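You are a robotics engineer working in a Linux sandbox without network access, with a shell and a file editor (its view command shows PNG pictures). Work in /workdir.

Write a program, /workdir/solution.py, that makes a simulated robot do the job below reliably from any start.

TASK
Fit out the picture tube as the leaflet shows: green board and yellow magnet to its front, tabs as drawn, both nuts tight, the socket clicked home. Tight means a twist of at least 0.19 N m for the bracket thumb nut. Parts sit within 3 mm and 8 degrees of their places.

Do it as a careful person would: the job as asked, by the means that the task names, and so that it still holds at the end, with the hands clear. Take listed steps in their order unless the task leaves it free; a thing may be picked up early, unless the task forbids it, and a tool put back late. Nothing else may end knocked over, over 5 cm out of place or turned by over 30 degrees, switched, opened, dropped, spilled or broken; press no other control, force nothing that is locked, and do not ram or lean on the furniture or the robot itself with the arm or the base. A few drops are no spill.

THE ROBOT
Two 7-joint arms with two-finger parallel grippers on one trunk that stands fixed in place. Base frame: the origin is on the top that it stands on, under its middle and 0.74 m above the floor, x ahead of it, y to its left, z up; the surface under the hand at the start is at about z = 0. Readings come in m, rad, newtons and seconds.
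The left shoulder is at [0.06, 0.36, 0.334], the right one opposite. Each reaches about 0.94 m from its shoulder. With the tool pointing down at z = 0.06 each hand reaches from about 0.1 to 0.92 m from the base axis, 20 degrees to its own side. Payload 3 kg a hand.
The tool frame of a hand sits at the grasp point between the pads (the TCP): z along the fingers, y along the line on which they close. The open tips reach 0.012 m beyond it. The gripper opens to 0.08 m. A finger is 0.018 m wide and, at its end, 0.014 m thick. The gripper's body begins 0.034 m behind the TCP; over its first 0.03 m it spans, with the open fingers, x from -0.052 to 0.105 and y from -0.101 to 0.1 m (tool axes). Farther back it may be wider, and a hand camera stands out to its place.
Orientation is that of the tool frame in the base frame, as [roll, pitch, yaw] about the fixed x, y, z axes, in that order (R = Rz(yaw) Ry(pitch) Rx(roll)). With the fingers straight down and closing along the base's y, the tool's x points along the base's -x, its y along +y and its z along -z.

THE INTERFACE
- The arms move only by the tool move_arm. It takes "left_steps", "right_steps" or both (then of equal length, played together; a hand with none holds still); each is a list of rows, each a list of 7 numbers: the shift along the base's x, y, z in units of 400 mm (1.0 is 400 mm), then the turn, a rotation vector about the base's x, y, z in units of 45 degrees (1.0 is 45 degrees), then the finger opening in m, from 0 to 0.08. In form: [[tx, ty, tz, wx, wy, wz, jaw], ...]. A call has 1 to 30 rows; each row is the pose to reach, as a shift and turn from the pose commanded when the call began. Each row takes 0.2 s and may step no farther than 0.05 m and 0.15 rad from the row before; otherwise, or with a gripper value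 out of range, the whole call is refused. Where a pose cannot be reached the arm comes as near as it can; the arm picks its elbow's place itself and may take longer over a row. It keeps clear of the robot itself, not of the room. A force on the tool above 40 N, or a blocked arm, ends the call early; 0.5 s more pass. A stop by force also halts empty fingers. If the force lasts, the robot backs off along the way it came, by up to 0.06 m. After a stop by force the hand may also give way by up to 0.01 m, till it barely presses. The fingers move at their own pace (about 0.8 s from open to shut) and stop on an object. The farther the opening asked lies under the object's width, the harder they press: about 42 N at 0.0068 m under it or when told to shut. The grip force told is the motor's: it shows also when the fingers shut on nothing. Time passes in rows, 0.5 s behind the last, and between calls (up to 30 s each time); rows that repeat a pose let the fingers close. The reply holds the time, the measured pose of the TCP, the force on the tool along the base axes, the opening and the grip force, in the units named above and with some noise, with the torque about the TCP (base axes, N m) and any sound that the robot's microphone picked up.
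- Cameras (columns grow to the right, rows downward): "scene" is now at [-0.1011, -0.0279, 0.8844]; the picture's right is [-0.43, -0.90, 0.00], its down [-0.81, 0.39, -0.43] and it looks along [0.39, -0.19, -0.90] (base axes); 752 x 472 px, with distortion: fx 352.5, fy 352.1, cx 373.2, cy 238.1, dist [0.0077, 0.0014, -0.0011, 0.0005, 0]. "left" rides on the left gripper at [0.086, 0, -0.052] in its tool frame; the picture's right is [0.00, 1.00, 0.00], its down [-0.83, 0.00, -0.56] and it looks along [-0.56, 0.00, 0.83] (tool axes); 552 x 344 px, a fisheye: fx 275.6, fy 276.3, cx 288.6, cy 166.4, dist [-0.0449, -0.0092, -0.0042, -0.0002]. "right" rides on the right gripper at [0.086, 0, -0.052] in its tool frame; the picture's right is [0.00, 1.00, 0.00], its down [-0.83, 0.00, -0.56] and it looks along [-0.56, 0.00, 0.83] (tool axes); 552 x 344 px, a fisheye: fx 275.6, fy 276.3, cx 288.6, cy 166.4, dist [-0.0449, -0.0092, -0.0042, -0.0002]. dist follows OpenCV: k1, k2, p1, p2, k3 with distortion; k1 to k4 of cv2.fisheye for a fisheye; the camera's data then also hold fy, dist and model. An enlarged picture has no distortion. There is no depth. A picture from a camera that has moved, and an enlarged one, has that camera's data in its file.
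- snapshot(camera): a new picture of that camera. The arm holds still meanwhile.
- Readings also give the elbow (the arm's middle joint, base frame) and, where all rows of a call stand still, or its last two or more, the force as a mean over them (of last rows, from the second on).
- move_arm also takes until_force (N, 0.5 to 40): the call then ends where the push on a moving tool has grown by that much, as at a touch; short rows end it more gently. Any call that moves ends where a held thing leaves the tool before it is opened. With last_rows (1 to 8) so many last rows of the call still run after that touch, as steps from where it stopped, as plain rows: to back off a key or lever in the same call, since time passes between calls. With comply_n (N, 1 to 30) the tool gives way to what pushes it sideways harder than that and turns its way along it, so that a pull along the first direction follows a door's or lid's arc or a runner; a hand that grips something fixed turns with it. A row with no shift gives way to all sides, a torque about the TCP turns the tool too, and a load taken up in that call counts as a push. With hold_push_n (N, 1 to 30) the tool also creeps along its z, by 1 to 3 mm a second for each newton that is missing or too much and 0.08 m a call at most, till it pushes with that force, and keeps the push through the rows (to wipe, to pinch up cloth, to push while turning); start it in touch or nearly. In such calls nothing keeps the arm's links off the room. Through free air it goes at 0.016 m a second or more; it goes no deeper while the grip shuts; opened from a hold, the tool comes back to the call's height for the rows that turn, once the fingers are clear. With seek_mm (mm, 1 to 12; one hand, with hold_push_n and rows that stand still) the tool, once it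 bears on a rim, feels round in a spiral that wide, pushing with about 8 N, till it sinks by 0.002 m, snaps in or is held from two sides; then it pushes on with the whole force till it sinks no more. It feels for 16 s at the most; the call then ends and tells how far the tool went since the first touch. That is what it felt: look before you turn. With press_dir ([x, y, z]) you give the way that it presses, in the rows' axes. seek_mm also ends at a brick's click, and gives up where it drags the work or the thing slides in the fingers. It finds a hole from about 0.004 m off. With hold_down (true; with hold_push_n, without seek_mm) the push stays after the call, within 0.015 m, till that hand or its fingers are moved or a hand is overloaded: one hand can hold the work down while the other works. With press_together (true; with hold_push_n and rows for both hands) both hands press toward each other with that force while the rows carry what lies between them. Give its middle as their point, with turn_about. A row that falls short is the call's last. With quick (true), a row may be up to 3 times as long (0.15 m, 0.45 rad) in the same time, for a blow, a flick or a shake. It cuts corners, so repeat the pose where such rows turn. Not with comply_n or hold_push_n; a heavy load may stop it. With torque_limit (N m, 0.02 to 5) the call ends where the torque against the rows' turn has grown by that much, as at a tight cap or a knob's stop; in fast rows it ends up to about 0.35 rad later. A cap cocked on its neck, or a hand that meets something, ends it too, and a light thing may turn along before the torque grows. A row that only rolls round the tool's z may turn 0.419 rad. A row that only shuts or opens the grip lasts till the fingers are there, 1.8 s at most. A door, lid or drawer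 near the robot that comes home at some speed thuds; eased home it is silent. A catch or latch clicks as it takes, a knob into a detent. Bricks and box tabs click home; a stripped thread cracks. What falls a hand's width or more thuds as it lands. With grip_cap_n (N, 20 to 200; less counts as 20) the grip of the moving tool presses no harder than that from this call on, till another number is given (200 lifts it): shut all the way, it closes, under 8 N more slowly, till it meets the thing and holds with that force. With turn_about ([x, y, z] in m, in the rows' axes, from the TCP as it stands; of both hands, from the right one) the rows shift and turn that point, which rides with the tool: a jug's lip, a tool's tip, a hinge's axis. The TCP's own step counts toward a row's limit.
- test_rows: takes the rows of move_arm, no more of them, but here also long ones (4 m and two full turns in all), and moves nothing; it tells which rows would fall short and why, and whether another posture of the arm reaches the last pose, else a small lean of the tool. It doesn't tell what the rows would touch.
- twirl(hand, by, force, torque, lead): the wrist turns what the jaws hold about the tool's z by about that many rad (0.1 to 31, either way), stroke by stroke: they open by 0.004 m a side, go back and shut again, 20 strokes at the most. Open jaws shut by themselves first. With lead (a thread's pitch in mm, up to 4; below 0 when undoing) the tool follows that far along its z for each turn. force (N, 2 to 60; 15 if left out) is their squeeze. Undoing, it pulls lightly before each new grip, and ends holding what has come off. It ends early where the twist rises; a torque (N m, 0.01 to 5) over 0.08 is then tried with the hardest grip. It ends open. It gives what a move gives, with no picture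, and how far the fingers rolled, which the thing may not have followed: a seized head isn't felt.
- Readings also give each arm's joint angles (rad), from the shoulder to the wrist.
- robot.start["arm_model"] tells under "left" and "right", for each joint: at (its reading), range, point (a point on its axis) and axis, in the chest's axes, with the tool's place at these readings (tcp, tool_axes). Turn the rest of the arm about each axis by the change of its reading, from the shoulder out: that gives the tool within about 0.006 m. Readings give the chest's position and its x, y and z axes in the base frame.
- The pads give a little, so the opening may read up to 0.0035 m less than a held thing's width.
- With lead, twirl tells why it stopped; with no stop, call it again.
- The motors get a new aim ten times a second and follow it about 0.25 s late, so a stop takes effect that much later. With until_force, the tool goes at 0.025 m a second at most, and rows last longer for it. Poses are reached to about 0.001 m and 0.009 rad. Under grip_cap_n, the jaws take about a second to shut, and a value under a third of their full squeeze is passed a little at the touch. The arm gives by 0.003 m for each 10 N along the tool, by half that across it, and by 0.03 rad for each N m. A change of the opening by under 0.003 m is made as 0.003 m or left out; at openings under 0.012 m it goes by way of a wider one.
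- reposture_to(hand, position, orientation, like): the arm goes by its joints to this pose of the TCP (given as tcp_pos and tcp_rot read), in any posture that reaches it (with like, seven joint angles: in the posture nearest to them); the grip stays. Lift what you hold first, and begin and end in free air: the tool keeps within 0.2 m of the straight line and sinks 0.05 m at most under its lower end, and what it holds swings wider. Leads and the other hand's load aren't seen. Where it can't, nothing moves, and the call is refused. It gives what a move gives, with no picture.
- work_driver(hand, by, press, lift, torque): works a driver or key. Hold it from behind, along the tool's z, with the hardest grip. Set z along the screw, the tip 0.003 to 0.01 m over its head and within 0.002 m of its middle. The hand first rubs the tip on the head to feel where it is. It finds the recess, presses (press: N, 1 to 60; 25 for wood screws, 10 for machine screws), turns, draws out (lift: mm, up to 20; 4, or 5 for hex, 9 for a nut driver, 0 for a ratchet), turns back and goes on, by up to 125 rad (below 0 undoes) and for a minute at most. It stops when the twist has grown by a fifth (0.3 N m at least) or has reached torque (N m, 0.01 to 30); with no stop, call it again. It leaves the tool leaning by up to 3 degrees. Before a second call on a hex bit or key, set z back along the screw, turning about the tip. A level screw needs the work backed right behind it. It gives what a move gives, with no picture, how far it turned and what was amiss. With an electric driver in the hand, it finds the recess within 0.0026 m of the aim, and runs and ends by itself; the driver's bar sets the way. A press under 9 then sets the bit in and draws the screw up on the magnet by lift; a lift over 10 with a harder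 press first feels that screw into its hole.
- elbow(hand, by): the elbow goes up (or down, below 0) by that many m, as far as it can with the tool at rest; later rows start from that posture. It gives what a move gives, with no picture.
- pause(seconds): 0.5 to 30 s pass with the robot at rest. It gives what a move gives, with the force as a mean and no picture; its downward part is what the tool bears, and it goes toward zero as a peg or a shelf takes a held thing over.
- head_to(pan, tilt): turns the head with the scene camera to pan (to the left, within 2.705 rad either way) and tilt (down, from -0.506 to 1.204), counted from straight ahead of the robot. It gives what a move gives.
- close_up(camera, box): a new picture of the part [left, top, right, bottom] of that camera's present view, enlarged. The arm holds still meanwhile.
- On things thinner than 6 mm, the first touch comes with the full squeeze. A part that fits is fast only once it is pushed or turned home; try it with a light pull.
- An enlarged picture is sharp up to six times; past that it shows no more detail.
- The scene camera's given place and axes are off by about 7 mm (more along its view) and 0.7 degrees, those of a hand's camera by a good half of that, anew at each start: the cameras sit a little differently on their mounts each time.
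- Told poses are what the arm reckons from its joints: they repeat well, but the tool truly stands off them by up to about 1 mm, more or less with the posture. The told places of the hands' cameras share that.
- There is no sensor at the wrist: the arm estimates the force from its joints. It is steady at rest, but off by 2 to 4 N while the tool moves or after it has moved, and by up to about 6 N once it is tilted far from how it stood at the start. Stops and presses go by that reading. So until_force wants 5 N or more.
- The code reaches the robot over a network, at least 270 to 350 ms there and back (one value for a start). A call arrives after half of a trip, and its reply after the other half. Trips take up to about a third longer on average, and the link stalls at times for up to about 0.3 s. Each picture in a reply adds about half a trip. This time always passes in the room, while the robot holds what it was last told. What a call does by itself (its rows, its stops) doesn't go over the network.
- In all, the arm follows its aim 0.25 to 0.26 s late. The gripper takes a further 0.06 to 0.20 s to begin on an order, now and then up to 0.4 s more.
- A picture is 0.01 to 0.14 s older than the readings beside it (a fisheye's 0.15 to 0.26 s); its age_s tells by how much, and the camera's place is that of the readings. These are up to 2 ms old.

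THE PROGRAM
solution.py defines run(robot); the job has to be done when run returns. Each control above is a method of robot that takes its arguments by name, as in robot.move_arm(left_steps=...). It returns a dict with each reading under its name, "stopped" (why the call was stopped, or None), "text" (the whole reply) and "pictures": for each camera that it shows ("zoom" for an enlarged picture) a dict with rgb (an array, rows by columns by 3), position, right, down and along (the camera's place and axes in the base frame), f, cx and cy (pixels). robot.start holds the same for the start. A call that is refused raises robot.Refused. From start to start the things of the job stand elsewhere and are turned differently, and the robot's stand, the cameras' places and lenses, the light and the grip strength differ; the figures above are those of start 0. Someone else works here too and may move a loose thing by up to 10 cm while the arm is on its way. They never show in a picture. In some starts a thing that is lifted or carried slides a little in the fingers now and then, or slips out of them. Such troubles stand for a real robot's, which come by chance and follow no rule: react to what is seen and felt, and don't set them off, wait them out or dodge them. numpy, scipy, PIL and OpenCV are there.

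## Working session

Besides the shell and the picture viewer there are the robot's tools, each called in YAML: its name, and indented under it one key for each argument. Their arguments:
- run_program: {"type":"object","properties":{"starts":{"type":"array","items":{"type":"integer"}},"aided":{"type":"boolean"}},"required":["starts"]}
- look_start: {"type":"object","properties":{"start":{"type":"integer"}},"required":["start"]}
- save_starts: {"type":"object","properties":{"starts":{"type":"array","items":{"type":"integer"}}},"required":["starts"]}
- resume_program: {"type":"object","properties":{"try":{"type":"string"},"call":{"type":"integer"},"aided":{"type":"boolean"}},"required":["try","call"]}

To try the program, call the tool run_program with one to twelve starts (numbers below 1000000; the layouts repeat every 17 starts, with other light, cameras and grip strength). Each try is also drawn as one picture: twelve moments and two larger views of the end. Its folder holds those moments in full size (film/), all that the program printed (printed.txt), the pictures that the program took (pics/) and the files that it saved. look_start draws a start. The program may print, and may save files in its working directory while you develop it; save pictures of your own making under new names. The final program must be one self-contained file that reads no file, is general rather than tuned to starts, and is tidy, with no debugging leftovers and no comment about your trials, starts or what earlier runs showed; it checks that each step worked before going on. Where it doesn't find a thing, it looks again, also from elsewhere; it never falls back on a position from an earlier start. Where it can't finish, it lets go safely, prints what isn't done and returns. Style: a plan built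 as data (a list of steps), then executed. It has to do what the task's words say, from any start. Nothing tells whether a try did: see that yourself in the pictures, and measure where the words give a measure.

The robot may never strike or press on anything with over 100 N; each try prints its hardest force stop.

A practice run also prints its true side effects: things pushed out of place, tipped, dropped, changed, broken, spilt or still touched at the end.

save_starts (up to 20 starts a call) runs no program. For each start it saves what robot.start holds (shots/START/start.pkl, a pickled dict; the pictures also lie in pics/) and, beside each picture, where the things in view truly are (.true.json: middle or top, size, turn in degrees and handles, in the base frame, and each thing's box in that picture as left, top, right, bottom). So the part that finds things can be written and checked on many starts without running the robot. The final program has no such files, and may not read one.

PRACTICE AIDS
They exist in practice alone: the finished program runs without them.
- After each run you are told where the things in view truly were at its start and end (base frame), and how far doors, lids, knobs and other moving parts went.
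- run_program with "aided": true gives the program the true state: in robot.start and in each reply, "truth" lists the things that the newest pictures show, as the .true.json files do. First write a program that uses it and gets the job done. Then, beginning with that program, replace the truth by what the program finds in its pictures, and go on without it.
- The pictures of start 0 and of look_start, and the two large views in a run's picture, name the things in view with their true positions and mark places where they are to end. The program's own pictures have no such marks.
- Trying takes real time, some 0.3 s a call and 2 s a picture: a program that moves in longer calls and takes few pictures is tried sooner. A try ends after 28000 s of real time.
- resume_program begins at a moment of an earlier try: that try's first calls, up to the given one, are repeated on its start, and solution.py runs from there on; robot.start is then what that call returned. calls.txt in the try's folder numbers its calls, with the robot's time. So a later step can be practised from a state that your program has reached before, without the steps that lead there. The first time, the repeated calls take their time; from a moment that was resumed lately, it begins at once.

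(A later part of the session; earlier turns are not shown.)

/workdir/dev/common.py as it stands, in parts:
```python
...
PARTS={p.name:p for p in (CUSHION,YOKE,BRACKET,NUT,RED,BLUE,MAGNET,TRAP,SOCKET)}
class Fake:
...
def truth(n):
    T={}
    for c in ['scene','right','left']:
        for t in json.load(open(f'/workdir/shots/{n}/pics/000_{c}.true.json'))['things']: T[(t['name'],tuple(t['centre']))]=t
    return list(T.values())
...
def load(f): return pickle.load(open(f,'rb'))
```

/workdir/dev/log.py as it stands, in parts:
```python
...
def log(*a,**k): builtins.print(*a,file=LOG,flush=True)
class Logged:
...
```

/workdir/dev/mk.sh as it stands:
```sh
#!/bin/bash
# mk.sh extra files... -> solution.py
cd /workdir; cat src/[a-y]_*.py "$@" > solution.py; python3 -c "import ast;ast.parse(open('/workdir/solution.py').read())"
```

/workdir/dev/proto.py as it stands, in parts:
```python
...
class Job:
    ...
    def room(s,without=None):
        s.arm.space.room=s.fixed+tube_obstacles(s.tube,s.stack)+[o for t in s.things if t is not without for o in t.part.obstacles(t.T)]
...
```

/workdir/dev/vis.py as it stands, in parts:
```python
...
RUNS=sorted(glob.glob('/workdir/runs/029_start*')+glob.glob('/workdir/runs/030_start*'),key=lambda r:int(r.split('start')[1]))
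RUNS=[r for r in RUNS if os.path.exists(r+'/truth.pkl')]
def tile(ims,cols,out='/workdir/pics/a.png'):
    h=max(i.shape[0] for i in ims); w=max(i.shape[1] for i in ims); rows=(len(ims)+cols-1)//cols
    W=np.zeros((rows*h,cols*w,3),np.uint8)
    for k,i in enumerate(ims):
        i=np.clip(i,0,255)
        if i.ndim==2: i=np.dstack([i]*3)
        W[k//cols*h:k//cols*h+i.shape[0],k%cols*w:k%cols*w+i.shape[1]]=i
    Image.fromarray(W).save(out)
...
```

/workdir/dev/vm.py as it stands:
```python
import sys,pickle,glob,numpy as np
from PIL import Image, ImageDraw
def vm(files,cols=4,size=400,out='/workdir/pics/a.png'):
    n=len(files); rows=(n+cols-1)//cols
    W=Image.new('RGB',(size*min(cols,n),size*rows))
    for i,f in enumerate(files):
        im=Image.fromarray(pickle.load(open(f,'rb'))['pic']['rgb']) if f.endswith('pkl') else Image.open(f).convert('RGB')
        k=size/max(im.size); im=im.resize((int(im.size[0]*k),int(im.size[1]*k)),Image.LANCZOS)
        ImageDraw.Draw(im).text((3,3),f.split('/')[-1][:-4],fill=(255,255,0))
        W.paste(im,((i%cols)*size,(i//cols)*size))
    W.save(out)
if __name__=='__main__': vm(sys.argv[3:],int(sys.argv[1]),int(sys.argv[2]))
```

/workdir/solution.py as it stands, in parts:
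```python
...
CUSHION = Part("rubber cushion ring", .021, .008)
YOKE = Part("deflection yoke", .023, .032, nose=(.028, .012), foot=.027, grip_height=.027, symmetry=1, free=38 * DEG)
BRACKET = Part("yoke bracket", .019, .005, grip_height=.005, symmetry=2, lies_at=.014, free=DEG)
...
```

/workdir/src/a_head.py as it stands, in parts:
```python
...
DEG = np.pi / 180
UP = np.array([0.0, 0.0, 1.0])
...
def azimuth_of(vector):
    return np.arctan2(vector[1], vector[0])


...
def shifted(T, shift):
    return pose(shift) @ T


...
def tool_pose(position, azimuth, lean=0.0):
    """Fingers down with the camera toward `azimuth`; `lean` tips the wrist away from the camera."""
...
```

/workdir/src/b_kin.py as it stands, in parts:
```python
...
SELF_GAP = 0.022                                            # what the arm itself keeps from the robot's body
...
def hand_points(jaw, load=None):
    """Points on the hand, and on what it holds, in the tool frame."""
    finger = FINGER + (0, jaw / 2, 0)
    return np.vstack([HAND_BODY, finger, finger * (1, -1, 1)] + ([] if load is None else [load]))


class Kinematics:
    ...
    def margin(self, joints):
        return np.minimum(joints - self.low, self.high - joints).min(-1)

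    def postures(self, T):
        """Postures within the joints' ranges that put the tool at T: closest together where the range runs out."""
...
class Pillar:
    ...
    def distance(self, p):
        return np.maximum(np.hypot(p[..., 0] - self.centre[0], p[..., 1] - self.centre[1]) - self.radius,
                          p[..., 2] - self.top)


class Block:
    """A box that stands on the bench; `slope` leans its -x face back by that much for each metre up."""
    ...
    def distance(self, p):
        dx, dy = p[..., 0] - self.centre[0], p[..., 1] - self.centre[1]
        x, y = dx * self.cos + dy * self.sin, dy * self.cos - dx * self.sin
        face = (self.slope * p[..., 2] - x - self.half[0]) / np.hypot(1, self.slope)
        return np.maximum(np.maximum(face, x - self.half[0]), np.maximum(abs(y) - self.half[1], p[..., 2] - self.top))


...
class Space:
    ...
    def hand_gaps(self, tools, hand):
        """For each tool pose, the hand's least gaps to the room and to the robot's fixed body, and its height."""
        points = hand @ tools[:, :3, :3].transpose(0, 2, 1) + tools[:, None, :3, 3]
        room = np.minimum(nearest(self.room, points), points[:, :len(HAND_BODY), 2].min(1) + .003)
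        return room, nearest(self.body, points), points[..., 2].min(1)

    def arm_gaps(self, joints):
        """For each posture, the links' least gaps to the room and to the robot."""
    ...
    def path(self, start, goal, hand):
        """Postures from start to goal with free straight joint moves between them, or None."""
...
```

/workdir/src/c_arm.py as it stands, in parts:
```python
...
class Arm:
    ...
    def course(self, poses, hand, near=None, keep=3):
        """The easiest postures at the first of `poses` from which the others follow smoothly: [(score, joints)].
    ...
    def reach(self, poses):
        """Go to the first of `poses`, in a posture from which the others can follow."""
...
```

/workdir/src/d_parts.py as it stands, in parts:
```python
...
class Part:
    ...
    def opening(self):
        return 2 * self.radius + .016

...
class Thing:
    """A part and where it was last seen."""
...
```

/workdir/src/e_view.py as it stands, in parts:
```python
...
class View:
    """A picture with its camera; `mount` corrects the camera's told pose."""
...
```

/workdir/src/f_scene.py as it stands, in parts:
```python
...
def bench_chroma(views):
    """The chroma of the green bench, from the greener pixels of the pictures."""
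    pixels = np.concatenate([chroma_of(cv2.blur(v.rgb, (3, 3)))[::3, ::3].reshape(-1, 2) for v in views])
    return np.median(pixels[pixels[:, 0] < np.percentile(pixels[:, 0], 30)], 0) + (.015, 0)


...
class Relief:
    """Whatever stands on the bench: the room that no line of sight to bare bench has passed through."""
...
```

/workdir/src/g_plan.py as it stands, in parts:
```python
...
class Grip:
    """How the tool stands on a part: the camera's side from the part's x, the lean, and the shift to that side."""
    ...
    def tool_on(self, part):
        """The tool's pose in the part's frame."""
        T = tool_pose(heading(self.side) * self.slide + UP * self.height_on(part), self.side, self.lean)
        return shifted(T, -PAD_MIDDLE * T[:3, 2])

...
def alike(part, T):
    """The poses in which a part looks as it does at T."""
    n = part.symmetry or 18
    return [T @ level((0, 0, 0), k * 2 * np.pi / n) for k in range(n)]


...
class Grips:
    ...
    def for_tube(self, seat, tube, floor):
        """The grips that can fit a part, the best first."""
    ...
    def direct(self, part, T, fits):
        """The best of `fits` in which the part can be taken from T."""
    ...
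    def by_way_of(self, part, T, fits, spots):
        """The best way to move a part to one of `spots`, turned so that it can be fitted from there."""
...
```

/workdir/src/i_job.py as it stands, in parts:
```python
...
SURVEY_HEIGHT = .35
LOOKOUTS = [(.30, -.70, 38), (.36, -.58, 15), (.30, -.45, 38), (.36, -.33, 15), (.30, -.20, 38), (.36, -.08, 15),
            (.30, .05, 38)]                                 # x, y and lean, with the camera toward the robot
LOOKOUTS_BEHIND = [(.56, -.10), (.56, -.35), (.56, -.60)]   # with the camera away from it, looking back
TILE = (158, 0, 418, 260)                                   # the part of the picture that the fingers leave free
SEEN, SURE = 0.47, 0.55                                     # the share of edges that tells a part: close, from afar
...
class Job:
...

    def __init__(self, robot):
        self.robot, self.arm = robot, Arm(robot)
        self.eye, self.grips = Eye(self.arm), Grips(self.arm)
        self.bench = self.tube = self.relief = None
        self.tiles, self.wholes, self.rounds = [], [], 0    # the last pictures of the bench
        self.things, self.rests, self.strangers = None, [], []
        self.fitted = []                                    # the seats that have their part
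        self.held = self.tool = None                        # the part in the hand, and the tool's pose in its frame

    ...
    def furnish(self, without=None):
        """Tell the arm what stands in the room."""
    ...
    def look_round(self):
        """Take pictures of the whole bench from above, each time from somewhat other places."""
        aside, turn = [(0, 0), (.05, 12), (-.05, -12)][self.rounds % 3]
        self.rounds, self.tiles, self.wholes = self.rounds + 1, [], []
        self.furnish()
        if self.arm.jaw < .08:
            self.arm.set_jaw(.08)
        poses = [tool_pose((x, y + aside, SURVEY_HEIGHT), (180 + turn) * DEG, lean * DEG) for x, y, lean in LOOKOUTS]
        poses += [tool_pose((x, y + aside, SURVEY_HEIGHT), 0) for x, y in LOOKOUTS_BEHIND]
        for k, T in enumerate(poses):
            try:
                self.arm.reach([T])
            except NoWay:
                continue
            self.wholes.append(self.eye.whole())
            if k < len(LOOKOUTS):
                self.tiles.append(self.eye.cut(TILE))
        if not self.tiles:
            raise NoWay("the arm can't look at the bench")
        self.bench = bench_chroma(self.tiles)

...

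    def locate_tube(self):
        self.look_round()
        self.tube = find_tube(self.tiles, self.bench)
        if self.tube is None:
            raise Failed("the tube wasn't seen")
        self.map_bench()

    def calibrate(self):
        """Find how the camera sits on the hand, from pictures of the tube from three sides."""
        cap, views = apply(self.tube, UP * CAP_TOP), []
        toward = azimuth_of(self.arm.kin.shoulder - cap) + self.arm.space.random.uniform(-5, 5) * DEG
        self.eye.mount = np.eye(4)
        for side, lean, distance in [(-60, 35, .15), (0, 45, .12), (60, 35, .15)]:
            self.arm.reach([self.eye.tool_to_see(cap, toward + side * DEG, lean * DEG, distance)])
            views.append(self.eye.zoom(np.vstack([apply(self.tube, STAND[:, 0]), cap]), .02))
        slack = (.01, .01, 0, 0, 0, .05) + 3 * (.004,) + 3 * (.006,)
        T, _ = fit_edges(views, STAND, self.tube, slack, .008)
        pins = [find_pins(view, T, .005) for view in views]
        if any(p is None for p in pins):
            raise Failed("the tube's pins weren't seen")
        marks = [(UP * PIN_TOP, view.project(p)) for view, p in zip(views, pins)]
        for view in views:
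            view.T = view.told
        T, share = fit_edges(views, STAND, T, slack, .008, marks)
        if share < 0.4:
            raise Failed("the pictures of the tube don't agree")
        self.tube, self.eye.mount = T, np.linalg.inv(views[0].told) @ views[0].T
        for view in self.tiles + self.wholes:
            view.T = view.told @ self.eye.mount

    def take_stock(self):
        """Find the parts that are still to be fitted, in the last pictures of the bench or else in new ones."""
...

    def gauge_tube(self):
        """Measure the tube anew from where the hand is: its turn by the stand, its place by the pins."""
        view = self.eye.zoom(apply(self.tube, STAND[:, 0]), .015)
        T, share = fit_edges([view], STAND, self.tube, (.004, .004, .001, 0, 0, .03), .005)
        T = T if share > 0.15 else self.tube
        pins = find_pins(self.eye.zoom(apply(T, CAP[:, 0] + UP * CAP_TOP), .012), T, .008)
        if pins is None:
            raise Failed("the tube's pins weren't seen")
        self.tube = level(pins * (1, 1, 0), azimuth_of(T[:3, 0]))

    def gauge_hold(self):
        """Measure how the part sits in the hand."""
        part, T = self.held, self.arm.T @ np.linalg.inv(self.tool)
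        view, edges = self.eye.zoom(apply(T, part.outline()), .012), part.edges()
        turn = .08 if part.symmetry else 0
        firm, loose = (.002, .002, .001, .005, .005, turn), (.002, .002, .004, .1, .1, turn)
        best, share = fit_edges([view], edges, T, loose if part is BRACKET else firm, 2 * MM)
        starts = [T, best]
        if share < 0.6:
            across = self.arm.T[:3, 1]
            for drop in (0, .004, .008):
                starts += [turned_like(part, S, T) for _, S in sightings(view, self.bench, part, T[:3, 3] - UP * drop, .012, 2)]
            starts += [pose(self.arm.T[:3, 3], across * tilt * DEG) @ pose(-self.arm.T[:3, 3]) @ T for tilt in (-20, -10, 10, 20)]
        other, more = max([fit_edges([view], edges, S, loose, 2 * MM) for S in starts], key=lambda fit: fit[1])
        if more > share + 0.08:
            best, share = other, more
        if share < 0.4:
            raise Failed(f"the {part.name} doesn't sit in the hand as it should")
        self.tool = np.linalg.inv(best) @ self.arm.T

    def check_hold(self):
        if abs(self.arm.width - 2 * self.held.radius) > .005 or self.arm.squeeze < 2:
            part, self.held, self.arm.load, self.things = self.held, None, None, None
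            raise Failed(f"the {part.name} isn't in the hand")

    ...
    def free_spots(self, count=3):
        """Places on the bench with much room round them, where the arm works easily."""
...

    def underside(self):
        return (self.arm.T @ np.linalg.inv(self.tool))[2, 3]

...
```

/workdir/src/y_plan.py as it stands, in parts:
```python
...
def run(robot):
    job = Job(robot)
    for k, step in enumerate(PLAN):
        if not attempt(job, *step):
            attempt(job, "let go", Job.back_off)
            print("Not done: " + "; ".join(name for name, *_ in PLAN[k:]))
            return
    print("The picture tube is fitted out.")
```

```bash
cd /workdir; cat > dev/w1.py <<'EOF'
exec(open('/workdir/dev/vis.py').read()); cal=load('dev/cal.pkl')
def job_for(run):
    n=int(run.split('start')[1]); J=Job(Fake(n%17)); tube,M=cal[run]
    J.wholes=[View(load(f)['pic'],M) for f in sorted(glob.glob(run+'/v*survey?.pkl'))]
    J.tiles=[View(load(f)['pic'],M) for f in sorted(glob.glob(run+'/v*tile?.pkl'))]
    J.bench=bench_chroma(J.tiles); J.tube=tube; J.eye.mount=M
    return J
if __name__=='__main__':
  for run in [RUNS[int(k)] for k in sys.argv[1:]]:
    J=job_for(run); t=time.time(); miss=J.take_stock(); print(run[-11:],'missing',[p.name for p in miss],'%.1fs'%(time.time()-t))
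    for seat in SEATS:
        part=seat.part; t=time.time(); ways=[]
        for thing in [t for t in J.things if t.part is part]:
            J.furnish(without=thing); fits=J.grips.for_tube(seat,J.tube,thing.T[2,3]); ways.append((J.grips.direct(part,thing.T,fits),thing))
        if not ways: continue
        way,thing=max(ways,key=lambda w:w[0].score); s=''
        if not fits: print('  ',part.name,'NO FITS'); continue
        if way.score<min(.05,.7*fits[0].score) and part is not BRACKET:
            J.furnish(without=thing); d=J.grips.by_way_of(part,thing.T,fits,[thing.T[:3,3],*J.free_spots()])
            s='detour %.3f'%d.score+(' lean %.0f to %s'%(d.grip.lean/DEG,d.goal[:2,3]) if d.grip else '')
        print('   %-20s %s fit %.3f direct %.3f %s %s %.1fs'%(part.name,thing.T[:2,3],fits[0].score,way.score,'side %.0f lean %.0f'%(way.grip.side/DEG,way.grip.lean/DEG) if way.grip else '',s,time.time()-t))
        J.things.remove(thing); J.fitted.append(seat)
EOF
export OMP_NUM_THREADS=1; (python3 dev/w1.py 0 1 > /tmp/a.txt 2>&1 & python3 dev/w1.py 8 7 > /tmp/b.txt 2>&1; wait); cat /tmp/a.txt /tmp/b.txt
```

```text
029_start17 missing [] 47.3s
   rubber cushion ring  [ 0.406 -0.336] fit 0.221 direct 0.223 side 0 lean 40  1.7s
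   deflection yoke      [ 0.172 -0.204] fit 0.224 direct 0.057 side 33 lean 45  0.4s
   yoke bracket         [ 0.316 -0.54 ] fit 0.038 direct 0.000   0.3s
   bracket thumb nut    [ 0.291 -0.636] fit 0.199 direct 0.186 side 0 lean 25  1.8s
   bracket thumb nut    [ 0.157 -0.524] fit 0.198 direct 0.000  detour 0.020 lean 20 to [ 0.42 -0.28] 2.4s
   red centring ring    [ 0.406 -0.435] fit 0.224 direct 0.000  detour 0.202 lean 0 to [ 0.42 -0.28] 2.8s
   blue centring ring   [ 0.392 -0.095] fit 0.192 direct 0.182 side 1 lean 45  0.5s
   focus magnet         [ 0.29  -0.192] fit 0.241 direct 0.241 side -0 lean 40  1.8s
   ion trap             [ 0.354 -0.158] fit 0.201 direct 0.194 side 18 lean 45  0.4s
   neck socket          [ 0.366 -0.631] fit 0.241 direct 0.235 side 3 lean 40  1.5s
029_start18 missing ['deflection yoke'] 45.7s
   rubber cushion ring  [ 0.097 -0.021] fit 0.231 direct 0.113 side 0 lean 45  1.8s
   yoke bracket         [ 0.271 -0.389] fit 0.244 direct 0.000   0.3s
   bracket thumb nut    [ 0.287 -0.461] fit 0.197 direct 0.175 side 0 lean 35  1.4s
   bracket thumb nut    [ 0.179 -0.461] fit 0.205 direct 0.000  detour 0.000 1.2s
   red centring ring    [ 0.344 -0.077] fit 0.219 direct 0.200 side 137 lean 40  0.6s
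   blue centring ring   [ 0.155 -0.156] fit 0.211 direct 0.000  detour 0.000 0.7s
   focus magnet         [ 0.215 -0.097] fit 0.253 direct 0.255 side -0 lean 45  1.3s
   ion trap             [0.291 0.033] fit 0.207 direct 0.198 side -1 lean 35  0.3s
   neck socket          [ 0.379 -0.471] fit 0.250 direct 0.133 side -1 lean 35  1.7s
030_start25 missing [] 37.2s
   rubber cushion ring  [ 0.338 -0.162] fit 0.218 direct 0.221 side 0 lean 40  1.9s
   deflection yoke      [ 0.072 -0.217] fit 0.220 direct 0.076 side 18 lean 45  0.5s
   yoke bracket         [ 0.312 -0.474] fit 0.127 direct 0.000   0.4s
   bracket thumb nut    [ 0.152 -0.423] fit 0.197 direct 0.000  detour 0.000 1.8s
   bracket thumb nut    [ 0.189 -0.545] fit 0.197 direct 0.000  detour 0.152 lean 0 to [ 0.38 -0.12] 2.8s
   red centring ring    [ 0.233 -0.208] fit 0.221 direct 0.000  detour 0.207 lean 20 to [ 0.38 -0.12] 1.9s
   blue centring ring   [ 0.42 -0.29] fit 0.194 direct 0.069 side -30 lean 35  0.5s
   focus magnet         [ 0.098 -0.061] fit 0.240 direct 0.185 side 0 lean 45  1.5s
   ion trap             [ 0.258 -0.069] fit 0.199 direct 0.201 side 3 lean 45  0.3s
   neck socket          [ 0.427 -0.525] fit 0.238 direct 0.225 side 3 lean 40  1.5s
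030_start24 missing [] 40.3s
   rubber cushion ring  [ 0.17  -0.179] fit 0.218 direct 0.220 side 0 lean 40  1.8s
   deflection yoke      [ 0.379 -0.323] fit 0.220 direct 0.000  detour 0.222 lean 20 to [ 0.46 -0.06] 3.5s
   yoke bracket         [ 0.28  -0.484] fit 0.130 direct 0.048 side 0 lean 35  0.4s
   bracket thumb nut    [ 0.087 -0.496] fit 0.196 direct 0.000  detour 0.015 lean -20 to [ 0.28 -0.18] 2.2s
   bracket thumb nut    [ 0.195 -0.553] fit 0.196 direct 0.000  detour 0.103 lean -20 to [ 0.28 -0.18] 2.6s
   red centring ring    [ 0.283 -0.078] fit 0.221 direct 0.032 side -25 lean 35 detour 0.158 lean 0 to [ 0.283 -0.078] 0.9s
   blue centring ring   [ 0.348 -0.036] fit 0.194 direct 0.188 side 0 lean 45  0.5s
   focus magnet         [ 0.224 -0.086] fit 0.240 direct 0.242 side 0 lean 45  1.5s
   ion trap             [ 0.379 -0.165] fit 0.198 direct 0.000  detour 0.186 lean 20 to [ 0.379 -0.165] 1.5s
   neck socket          [ 0.361 -0.547] fit 0.238 direct 0.198 side 18 lean 35  2.2s
```

```bash
cd /workdir; cat > dev/w2.py <<'EOF'
exec(open('/workdir/dev/w1.py').read().split("if __name__")[0])
for run in [RUNS[int(k)] for k in sys.argv[1:]]:
    J=job_for(run); miss=J.take_stock()
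    pickle.dump(dict(things=[(t.part.name,t.T) for t in J.things],rests=[(r.centre,np.arctan2(r.sin,r.cos)) for r in J.rests],heights=J.relief.heights),open('dev/stock_%s.pkl'%run.split('start')[1],'wb'))
EOF
export OMP_NUM_THREADS=1; time (python3 dev/w2.py 0 1 2 3 4 5 6 > /tmp/a.txt 2>&1 & python3 dev/w2.py 7 8 9 10 11 12 13 14 > /tmp/b.txt 2>&1; wait); cat /tmp/a.txt /tmp/b.txt; ls dev/stock*
```

```text
dev/stock_17.pkl
dev/stock_18.pkl
dev/stock_19.pkl
dev/stock_20.pkl
dev/stock_21.pkl
dev/stock_22.pkl
dev/stock_23.pkl
dev/stock_24.pkl
dev/stock_25.pkl
dev/stock_26.pkl
dev/stock_27.pkl
dev/stock_28.pkl
dev/stock_29.pkl
dev/stock_30.pkl
dev/stock_33.pkl
real	4m46.564s
user	9m17.490s
sys	0m4.131s
```

```bash
cd /workdir; cat > dev/stock.py <<'EOF'
exec(open('/workdir/dev/vis.py').read()); cal=load('/workdir/dev/cal.pkl')
def stocked(n):
    run=[r for r in RUNS if r.endswith('start%d'%n)][0]; J=Job(Fake(n%17)); J.tube=cal[run][0]; S=load('/workdir/dev/stock_%d.pkl'%n)
    J.things=[Thing(PARTS[k],T) for k,T in S['things']]; J.rests=[Block(c,a,REST_HALF,REST_TOP) for c,a in S['rests']]
    R=J.relief=Relief.__new__(Relief); R.heights=S['heights']; R.field=None
    xs,ys,R.zs=(np.arange(a,b,R.STEP) for a,b in zip(R.LOW,R.HIGH)); R.floor=np.stack(np.meshgrid(xs,ys,[0],indexing='ij'),-1)[:,:,0]
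    R.centre,R.radius,R.top=(R.LOW+R.HIGH)[:2]/2,1,R.CEILING+.02
    J.truth=load(run+'/truth.pkl'); J.run=run
    return J
def mapim(J,k=4):
    R=J.relief; im=cv2.applyColorMap(np.uint8(np.clip(R.heights/0.29*255,0,255)),cv2.COLORMAP_TURBO)[...,::-1]*(R.heights[...,None]>0)
    J.furnish()
    for o in J.arm.space.room[2:]+J.arm.space.body[:3]+J.arm.space.body[4:]: im[o.distance(R.floor-UP)<0]=200
    im=cv2.resize(im[::-1,::-1][:,40:-20].copy(),None,fx=k,fy=k,interpolation=cv2.INTER_NEAREST)
    return im
EOF
cat > dev/w3.py <<'EOF'
exec(open('/workdir/dev/stock.py').read())
tile([mapim(stocked(int(n)),2) for n in sys.argv[1:]],3)
EOF
python3 dev/w3.py 17 18 25 24 22 29
```

```text
(no output)
```

View /workdir/pics/a.png

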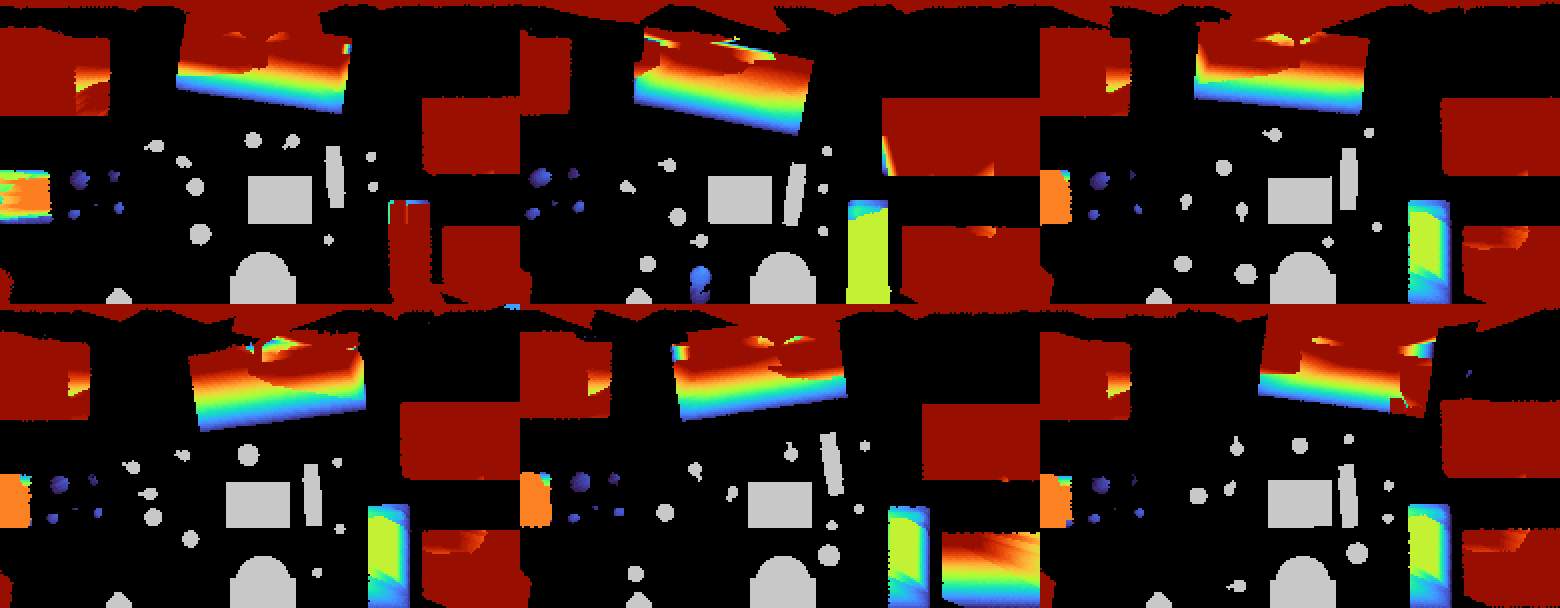

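```bash
cd /workdir; cat >> dev/stock.py <<'EOF'
def why(J,tools,jaw):
    S=J.arm.space; hand=hand_points(jaw); full=S.room; out=[]
    for o in full:
        S.room=[o]; g=S.hand_gaps(np.array(tools),hand)[0].min()
        if g<0.008: out.append('%s@%s %.1f'%(type(o).__name__,np.round(o.centre,2),g*1000))
    S.room=full; own=S.hand_gaps(np.array(tools),hand)[1].min()
    arm=[]
    for T in tools:
        q=J.arm.kin.postures(T)
        if not len(q): arm.append('unreach'); continue
        r,o=S.arm_gaps(q); m=J.arm.kin.margin(q); sc=np.min([(r-.006)*7,(o-SELF_GAP)*11,m],0); k=sc.argmax(); arm.append('r%.0f o%.0f m%.2f'%(r[k]*1000,o[k]*1000,m[k]))
    return 'own %.0f | %s | %s'%(own*1000,'; '.join(out),'; '.join(arm))
EOF
cat > dev/w4.py <<'EOF'
exec(open('/workdir/dev/stock.py').read())
for n in (17,18,25):
    J=stocked(n); th=[t for t in J.things if t.part is BRACKET][0]; J.things=[t for t in J.things if t.part not in (YOKE,CUSHION)]; J.fitted=SEATS[:2]; J.furnish(without=th); print(n,th.T[:3,3],azimuth_of(th.T[:3,0])/DEG)
    for T in alike(BRACKET,th.T):
        for lean in (35,45):
            tool=Grip(0,lean*DEG,-.06,.014).tool_on(BRACKET); print('  ',round(azimuth_of(T[:3,0])/DEG),lean,why(J,[shifted(T@tool,UP*z) for z in (.06,0)],BRACKET.opening()))
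EOF
python3 dev/w4.py
```

```text
17 [ 0.316 -0.54   0.014] 4.300736567702643
   4 35 own 60 | Block@[ 0.32 -0.54] 5.0; Block@[ 0.26 -0.4 ] 3.3; Block@[ 0.26 -0.4 ] -0.3; Pillar@[ 0.26 -0.47] -2.6; Pillar@[ 0.26 -0.47] -0.1 | r21 o35 m0.16; r25 o38 m0.26
   4 45 own 55 | Block@[ 0.32 -0.54] 5.7; Block@[ 0.26 -0.4 ] -0.4; Block@[ 0.26 -0.4 ] -0.5; Pillar@[ 0.26 -0.47] 5.9 | r17 o44 m0.13; r14 o46 m0.13
   -176 35 own 60 | Block@[ 0.32 -0.54] 5.0 | r6 o40 m0.62; r-19 o40 m0.66
   -176 45 own 60 | Relief@[ 0.38 -0.3 ] 0.3; Block@[ 0.32 -0.54] 5.7 | r-34 o40 m0.42; r-56 o40 m0.40
18 [ 0.271 -0.389  0.014] 171.98180338435336
   172 35 own 60 | Block@[ 0.27 -0.39] 5.0 | r22 o41 m0.43; r-7 o41 m0.47
   172 45 own 60 | Relief@[ 0.38 -0.3 ] -1.7; Block@[ 0.27 -0.39] 5.7; Pillar@[ 0.38 -0.47] 4.5 | r-19 o41 m0.54; r-44 o41 m0.58
   -8 35 own -22 | Block@[ 0.27 -0.39] 5.0; Block@[ 0.26 -0.25] 6.5 | unreach; unreach
   -8 45 own -32 | Block@[ 0.27 -0.39] 5.7 | unreach; r32 o-106 m0.01
25 [ 0.312 -0.474  0.014] 179.30213413338822
   179 35 own 60 | Block@[ 0.31 -0.47] 5.0 | r10 o40 m0.57; r-14 o40 m0.61
   179 45 own 60 | Relief@[ 0.38 -0.3 ] 0.9; Block@[ 0.31 -0.47] 5.7; Pillar@[ 0.43 -0.53] 4.5 | r-31 o40 m0.63; r-54 o40 m0.51
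   -1 35 own 31 | Block@[ 0.31 -0.47] 5.0; Block@[ 0.26 -0.35] 1.8; Block@[ 0.26 -0.35] -0.9; Block@[ 0.26 -0.35] -5.7; Pillar@[ 0.26 -0.35] -0.3; Pillar@[ 0.26 -0.42] -2.5; Pillar@[ 0.26 -0.42] -0.0; Pillar@[ 0.26 -0.35] -0.0; Pillar@[ 0.26 -0.35] -6.0 | r41 o-30 m0.01; r13 o21 m0.03
   -1 45 own 19 | Block@[ 0.31 -0.47] 5.7; Block@[ 0.26 -0.35] 1.9; Block@[ 0.26 -0.35] -0.4; Block@[ 0.26 -0.35] -3.8; Pillar@[ 0.26 -0.35] 0.2; Pillar@[ 0.26 -0.42] 3.2; Pillar@[ 0.26 -0.42] 5.7; Pillar@[ 0.26 -0.35] 1.2; Pillar@[ 0.26 -0.35] -4.8 | r1 o-11 m0.01; r5 o3 m0.01
```

```bash
cd /workdir; cat > dev/trace.py <<'EOF'

# ---------------------------------------------------------------- development trace
import sys, traceback, functools
META=[]; JOB=[]
def _tr(name,near=None):
    L=JOB[0].robot; c=[t for k,t in L.truth.items() if t['name']==name]
    if near is not None: c.sort(key=lambda t:np.linalg.norm(np.subtract(t['centre'],near)))
    return c[0] if c else None
def _fmt(T): return '(%.1f %.1f %.1f) az %.1f tilt %.1f'%(*(T[:3,3]*1000),azimuth_of(T[:3,0])/DEG,np.arccos(min(1,T[2,2]))/DEG)
def _short(a):
    if isinstance(a,Seat): return a.part.name+str(a.post or '')
    if isinstance(a,Thing): return a.part.name+_fmt(a.T)
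    if isinstance(a,Choice): return 'score %.3f side %.0f lean %.0f slide %.3f'%(a.score,a.grip.side/DEG,a.grip.lean/DEG,a.grip.slide)
    if isinstance(a,np.ndarray): return _fmt(a) if a.shape==(4,4) else str(a)
    return str(a)[:60]
def _wrap(name):
    f=getattr(Job,name)
    def g(s,*a,**k):
        log(name,*map(_short,a)); t=time.process_time()
        r=f(s,*a,**k)
        if name in('gauge_tube','calibrate','locate_tube'):
            tr=_tr('picture tube'); log('  -> tube',_fmt(s.tube),'truth',tr and (tr['centre'],tr['yaw']))
        if name=='gauge_hold':
            T=s.arm.T@np.linalg.inv(s.tool); tr=_tr(s.held.name,T[:3,3]); log('  -> held',_fmt(T),'truth',tr and (tr['centre'],tr['yaw'],tr['tilt']))
        if name=='take_stock':
            for th in s.things:
                tr=_tr(th.part.name,th.T[:3,3]); log('  ->',_short(th),'truth',tr and (tr['centre'],tr['yaw']))
            pickle.dump(dict(things=[(t.part.name,t.T) for t in s.things],rests=[(r.centre,np.arctan2(r.sin,r.cos)) for r in s.rests],heights=s.relief.heights,tube=s.tube,mount=s.eye.mount,truth=s.robot.truth),open('stock%d.pkl'%s.rounds,'wb'))
        if name in('take_stock','fetch','locate_tube'): log('  cpu %.0f s'%(time.process_time()-t))
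        return r
    setattr(Job,name,g)
for _n in [n for n,f in vars(Job).items() if callable(f) and n not in('__init__','furnish','underside','check_hold') and not isinstance(f,staticmethod)]: _wrap(_n)
PLAN=[(n,getattr(Job,f.__name__),*a) for n,f,*a in PLAN]
_fit=fit_edges
def fit_edges(*a,**k):
    r=_fit(*a,**k); who=sys._getframe(1).f_code.co_name
    if who not in('sightings','find_tube','<listcomp>','<genexpr>'): log('     fit',who,'share %.2f'%r[1],_fmt(r[0]))
    return r
_sight=sightings
def sightings(view,bench,part,centre,reach,keep=4):
    r=_sight(view,bench,part,centre,reach,keep)
    if reach<.1: log('     sightings',part.name,['%.2f %s'%(s,_fmt(T)) for s,T in r[:2]])
    return r
for _n in('whole','cut'):
    def _mk(f):
        def g(s,*a):
            v=f(s,*a); J=JOB[0]; fr=sys._getframe(1)
            while fr.f_code.co_name in('zoom','g','<listcomp>'): fr=fr.f_back
            META.append(dict(n=J.robot.n+1,who=fr.f_code.co_name,T=J.arm.T,tool=J.tool,held=J.held and J.held.name,tube=J.tube,mount=s.mount,bench=J.bench,width=J.arm.width,fitted=len(J.fitted),truth=dict(J.robot.truth)))
            return v
        return g
    setattr(Eye,_n,_mk(getattr(Eye,_n)))
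_print=print
def print(*a): log('PRINT',*a); _print(*a)
_init=Job.__init__
def _new(s,robot): JOB.append(s); _init(s,robot)
Job.__init__=_new
_run=run
def run(robot):
    try: _run(Logged(robot))
    except Exception: _print(traceback.format_exc()[-900:]); log(traceback.format_exc())
    pickle.dump(META,open('meta.pkl','wb'))
EOF
echo 'PLAN=PLAN[:4]' > dev/first4.py
python3 - <<'EOF'
import re
p='/workdir/src/i_job.py'; s=open(p).read()
s=s.replace("""LOOKOUTS_BEHIND = [(.56, -.10), (.56, -.35), (.56, -.60)]   # with the camera away from it, looking back
""","""LOOKOUTS_BEHIND = [(.56, -.10), (.56, -.35), (.56, -.60),   # with the camera away from it, looking back
                   (.30, -.94)]
""")
open(p,'w').write(s)
EOF
dev/mk.sh dev/log.py dev/trace.py dev/first4.py; python3 dev/vm.py 2 700 runs/030_start21/v003_survey0.pkl runs/030_start21/v017_survey5.pkl
```

```text
(no output)
```

View /workdir/pics/a.png

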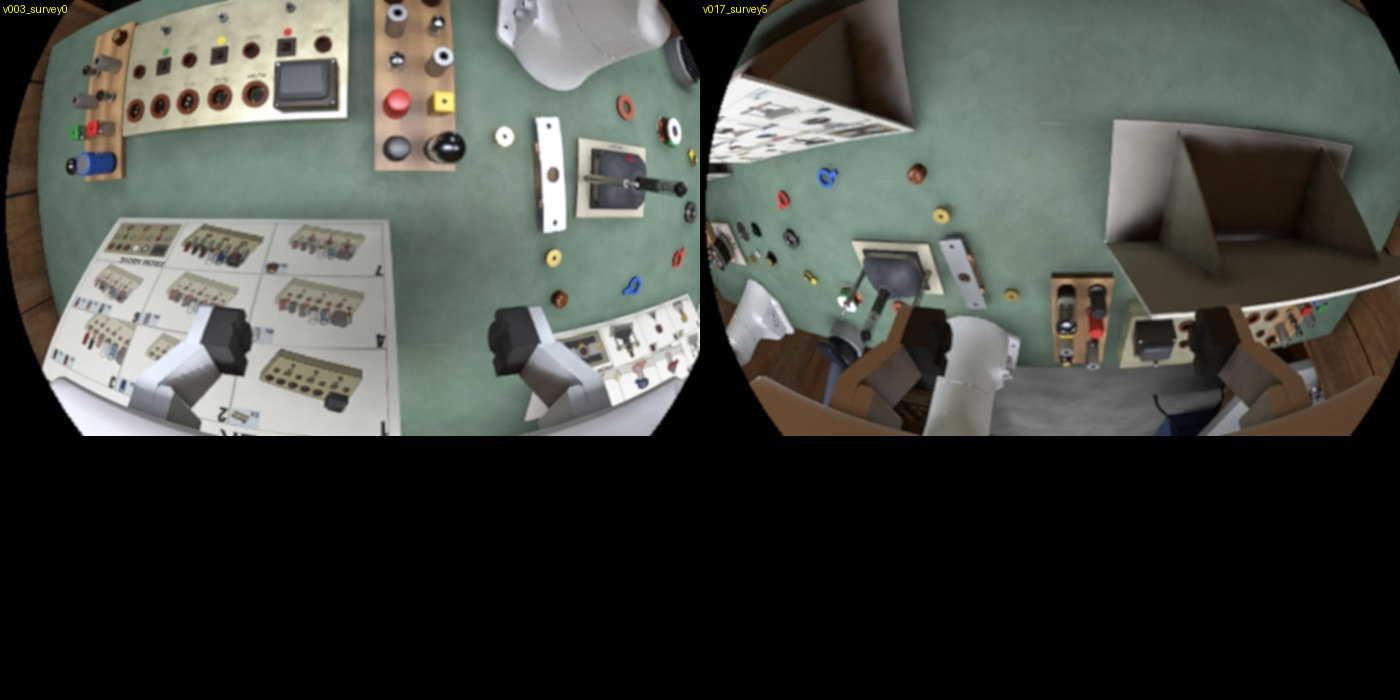

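```bash
cd /workdir; python3 - <<'EOF'
p='/workdir/src/i_job.py'; s=open(p).read()
a=s.index("LOOKOUTS = ["); b=s.index("TILE = ")
s=s[:a]+"""LOOKOUTS = [(.30, -.70, 180, 38), (.36, -.58, 180, 15), (.30, -.45, 180, 38), (.36, -.33, 180, 15),
            (.30, -.20, 180, 38), (.36, -.08, 180, 15), (.30, .05, 180, 38)]        # x, y, the camera's side, lean
OVERLOOKS = [(.56, -.10, 0, 0), (.56, -.35, 0, 0), (.56, -.60, 0, 0), (.22, -.94, 180, 30)]     # to see behind things
"""+s[b:]
s=s.replace("""        poses = [tool_pose((x, y + aside, SURVEY_HEIGHT), (180 + turn) * DEG, lean * DEG) for x, y, lean in LOOKOUTS]
        poses += [tool_pose((x, y + aside, SURVEY_HEIGHT), 0) for x, y in LOOKOUTS_BEHIND]
        for k, T in enumerate(poses):
            try:
                self.arm.reach([T])
""","""        for k, (x, y, side, lean) in enumerate(LOOKOUTS + OVERLOOKS):
            try:
                self.arm.reach([tool_pose((x, y + aside, SURVEY_HEIGHT), (side + turn) * DEG, lean * DEG)])
""")
open(p,'w').write(s)
EOF
cat > dev/w5.py <<'EOF'
exec(open('/workdir/dev/common.py').read())
J=Job(Fake(0)); J.furnish(); A=J.arm
for aside,turn in [(0,0),(.05,12),(-.05,-12)]:
  for x,y,side,lean in LOOKOUTS+OVERLOOKS:
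    c=A.course([tool_pose((x,y+aside,SURVEY_HEIGHT),(side+turn)*DEG,lean*DEG)],hand_points(.08),A.joints); t=time.time()
    p=c and A.space.path(A.joints,c[0][1],hand_points(.08))
    print(x,y,side,lean,c and '%.3f'%c[0][0],p and len(p),'%.1f'%(time.time()-t),c and c[0][1])
    if c: A.joints=c[0][1]
EOF
python3 dev/w5.py; dev/mk.sh dev/log.py dev/trace.py dev/first4.py
```

```text
0.3 -0.7 180 38 0.276 2 0.0 [ 0.814 -0.695 -1.287  2.094 -0.825  1.989 -0.224]
0.36 -0.58 180 15 0.255 2 0.0 [ 0.403 -0.639 -0.821  2.389 -0.516  1.516 -0.144]
0.3 -0.45 180 38 0.247 2 0.0 [ 0.087 -0.508 -0.284  2.485 -0.214  1.812 -0.096]
0.36 -0.33 180 15 0.235 2 0.0 [-0.407 -0.686  0.42   2.566  0.234  1.488 -0.16 ]
0.3 -0.2 180 38 0.249 2 0.0 [-0.791 -0.827  0.974  2.381  0.556  2.017 -0.184]
0.36 -0.08 180 15 0.247 4 0.2 [-1.123  0.839  2.038  2.299 -0.493  1.457  1.232]
0.3 0.05 180 38 0.289 2 0.0 [-0.605  0.333  1.561  2.019  0.22   1.494  0.96 ]
0.56 -0.1 0 0 0.292 2 0.0 [-0.907  0.643  1.638  1.939 -0.666  1.318 -2.2  ]
0.56 -0.35 0 0 0.278 2 0.0 [-1.668  0.656  1.895  2.159 -0.646  1.289 -2.632]
0.56 -0.6 0 0 0.264 2 0.0 [-1.791  0.994  1.783  1.935 -0.961  1.542 -2.944]
0.22 -0.94 180 30 0.313 3 0.1 [-1.502  0.296  0.403  1.663 -0.579  1.487 -0.968]
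0.3 -0.7 180 38 0.257 2 0.0 [-1.054 -0.3    0.394  2.34  -0.394  1.52  -0.8  ]
0.36 -0.58 180 15 0.247 2 0.0 [-0.805 -0.547  0.331  2.507 -0.007  1.351 -0.744]
0.3 -0.45 180 38 0.246 2 0.0 [-0.591 -0.613  0.494  2.531 -0.008  1.772 -0.472]
0.36 -0.33 180 15 0.246 2 0.0 [-0.45  -0.725  0.594  2.537  0.319  1.512 -0.304]
0.3 -0.2 180 38 0.267 2 0.0 [-0.626 -0.65   1.016  2.297  0.496  1.936 -0.112]
0.36 -0.08 180 15 0.263 3 0.1 [-1.017  0.588  1.969  2.189 -0.344  1.406  0.952]
0.3 0.05 180 38 [] [] 0.0 []
0.56 -0.1 0 0 0.300 2 0.0 [-0.684  0.455  1.415  1.863 -0.477  1.24  -2.472]
0.56 -0.35 0 0 0.277 2 0.0 [-1.539  0.678  1.878  2.145 -0.668  1.304 -2.728]
0.56 -0.6 0 0 0.255 2 0.0 [-1.733  1.108  1.859  1.994 -1.033  1.619 -3.008]
0.22 -0.94 180 30 0.285 3 0.2 [-1.66   0.087  0.561  1.949 -0.571  1.315 -1.104]
0.3 -0.7 180 38 0.302 2 0.0 [-1.46   0.052  0.627  1.963 -0.397  1.697 -0.552]
0.36 -0.58 180 15 0.263 2 0.0 [-1.239 -0.357  0.511  2.321  0.033  1.358 -0.576]
0.3 -0.45 180 38 0.256 2 0.0 [-1.096 -0.511  0.6    2.431  0.016  1.761 -0.44 ]
0.36 -0.33 180 15 0.242 2 0.0 [-0.882 -0.809  0.657  2.554  0.395  1.561 -0.304]
0.3 -0.2 180 38 0.228 2 0.0 [-0.662 -0.705  0.741  2.476  0.477  1.925  0.   ]
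0.36 -0.08 180 15 0.240 2 0.0 [ 0.669 -0.424 -0.094  2.433  0.153  1.318  0.744]
0.3 0.05 180 38 0.278 2 0.0 [ 0.77  -0.142 -0.024  2.203  0.525  1.512  0.808]
0.56 -0.1 0 0 0.282 2 0.0 [ 0.687 -0.03  -0.287  2.056 -0.01   1.114 -2.528]
0.56 -0.35 0 0 0.273 2 0.0 [ 1.117 -0.358 -1.103  2.182 -0.349  1.15  -2.744]
0.56 -0.6 0 0 0.266 2 0.0 [ 1.325 -0.868 -1.464  1.861 -0.868  1.464 -2.888]
0.22 -0.94 180 30 0.282 2 0.0 [-1.034  0.514 -0.209  1.319 -0.339  1.604 -0.984]
```

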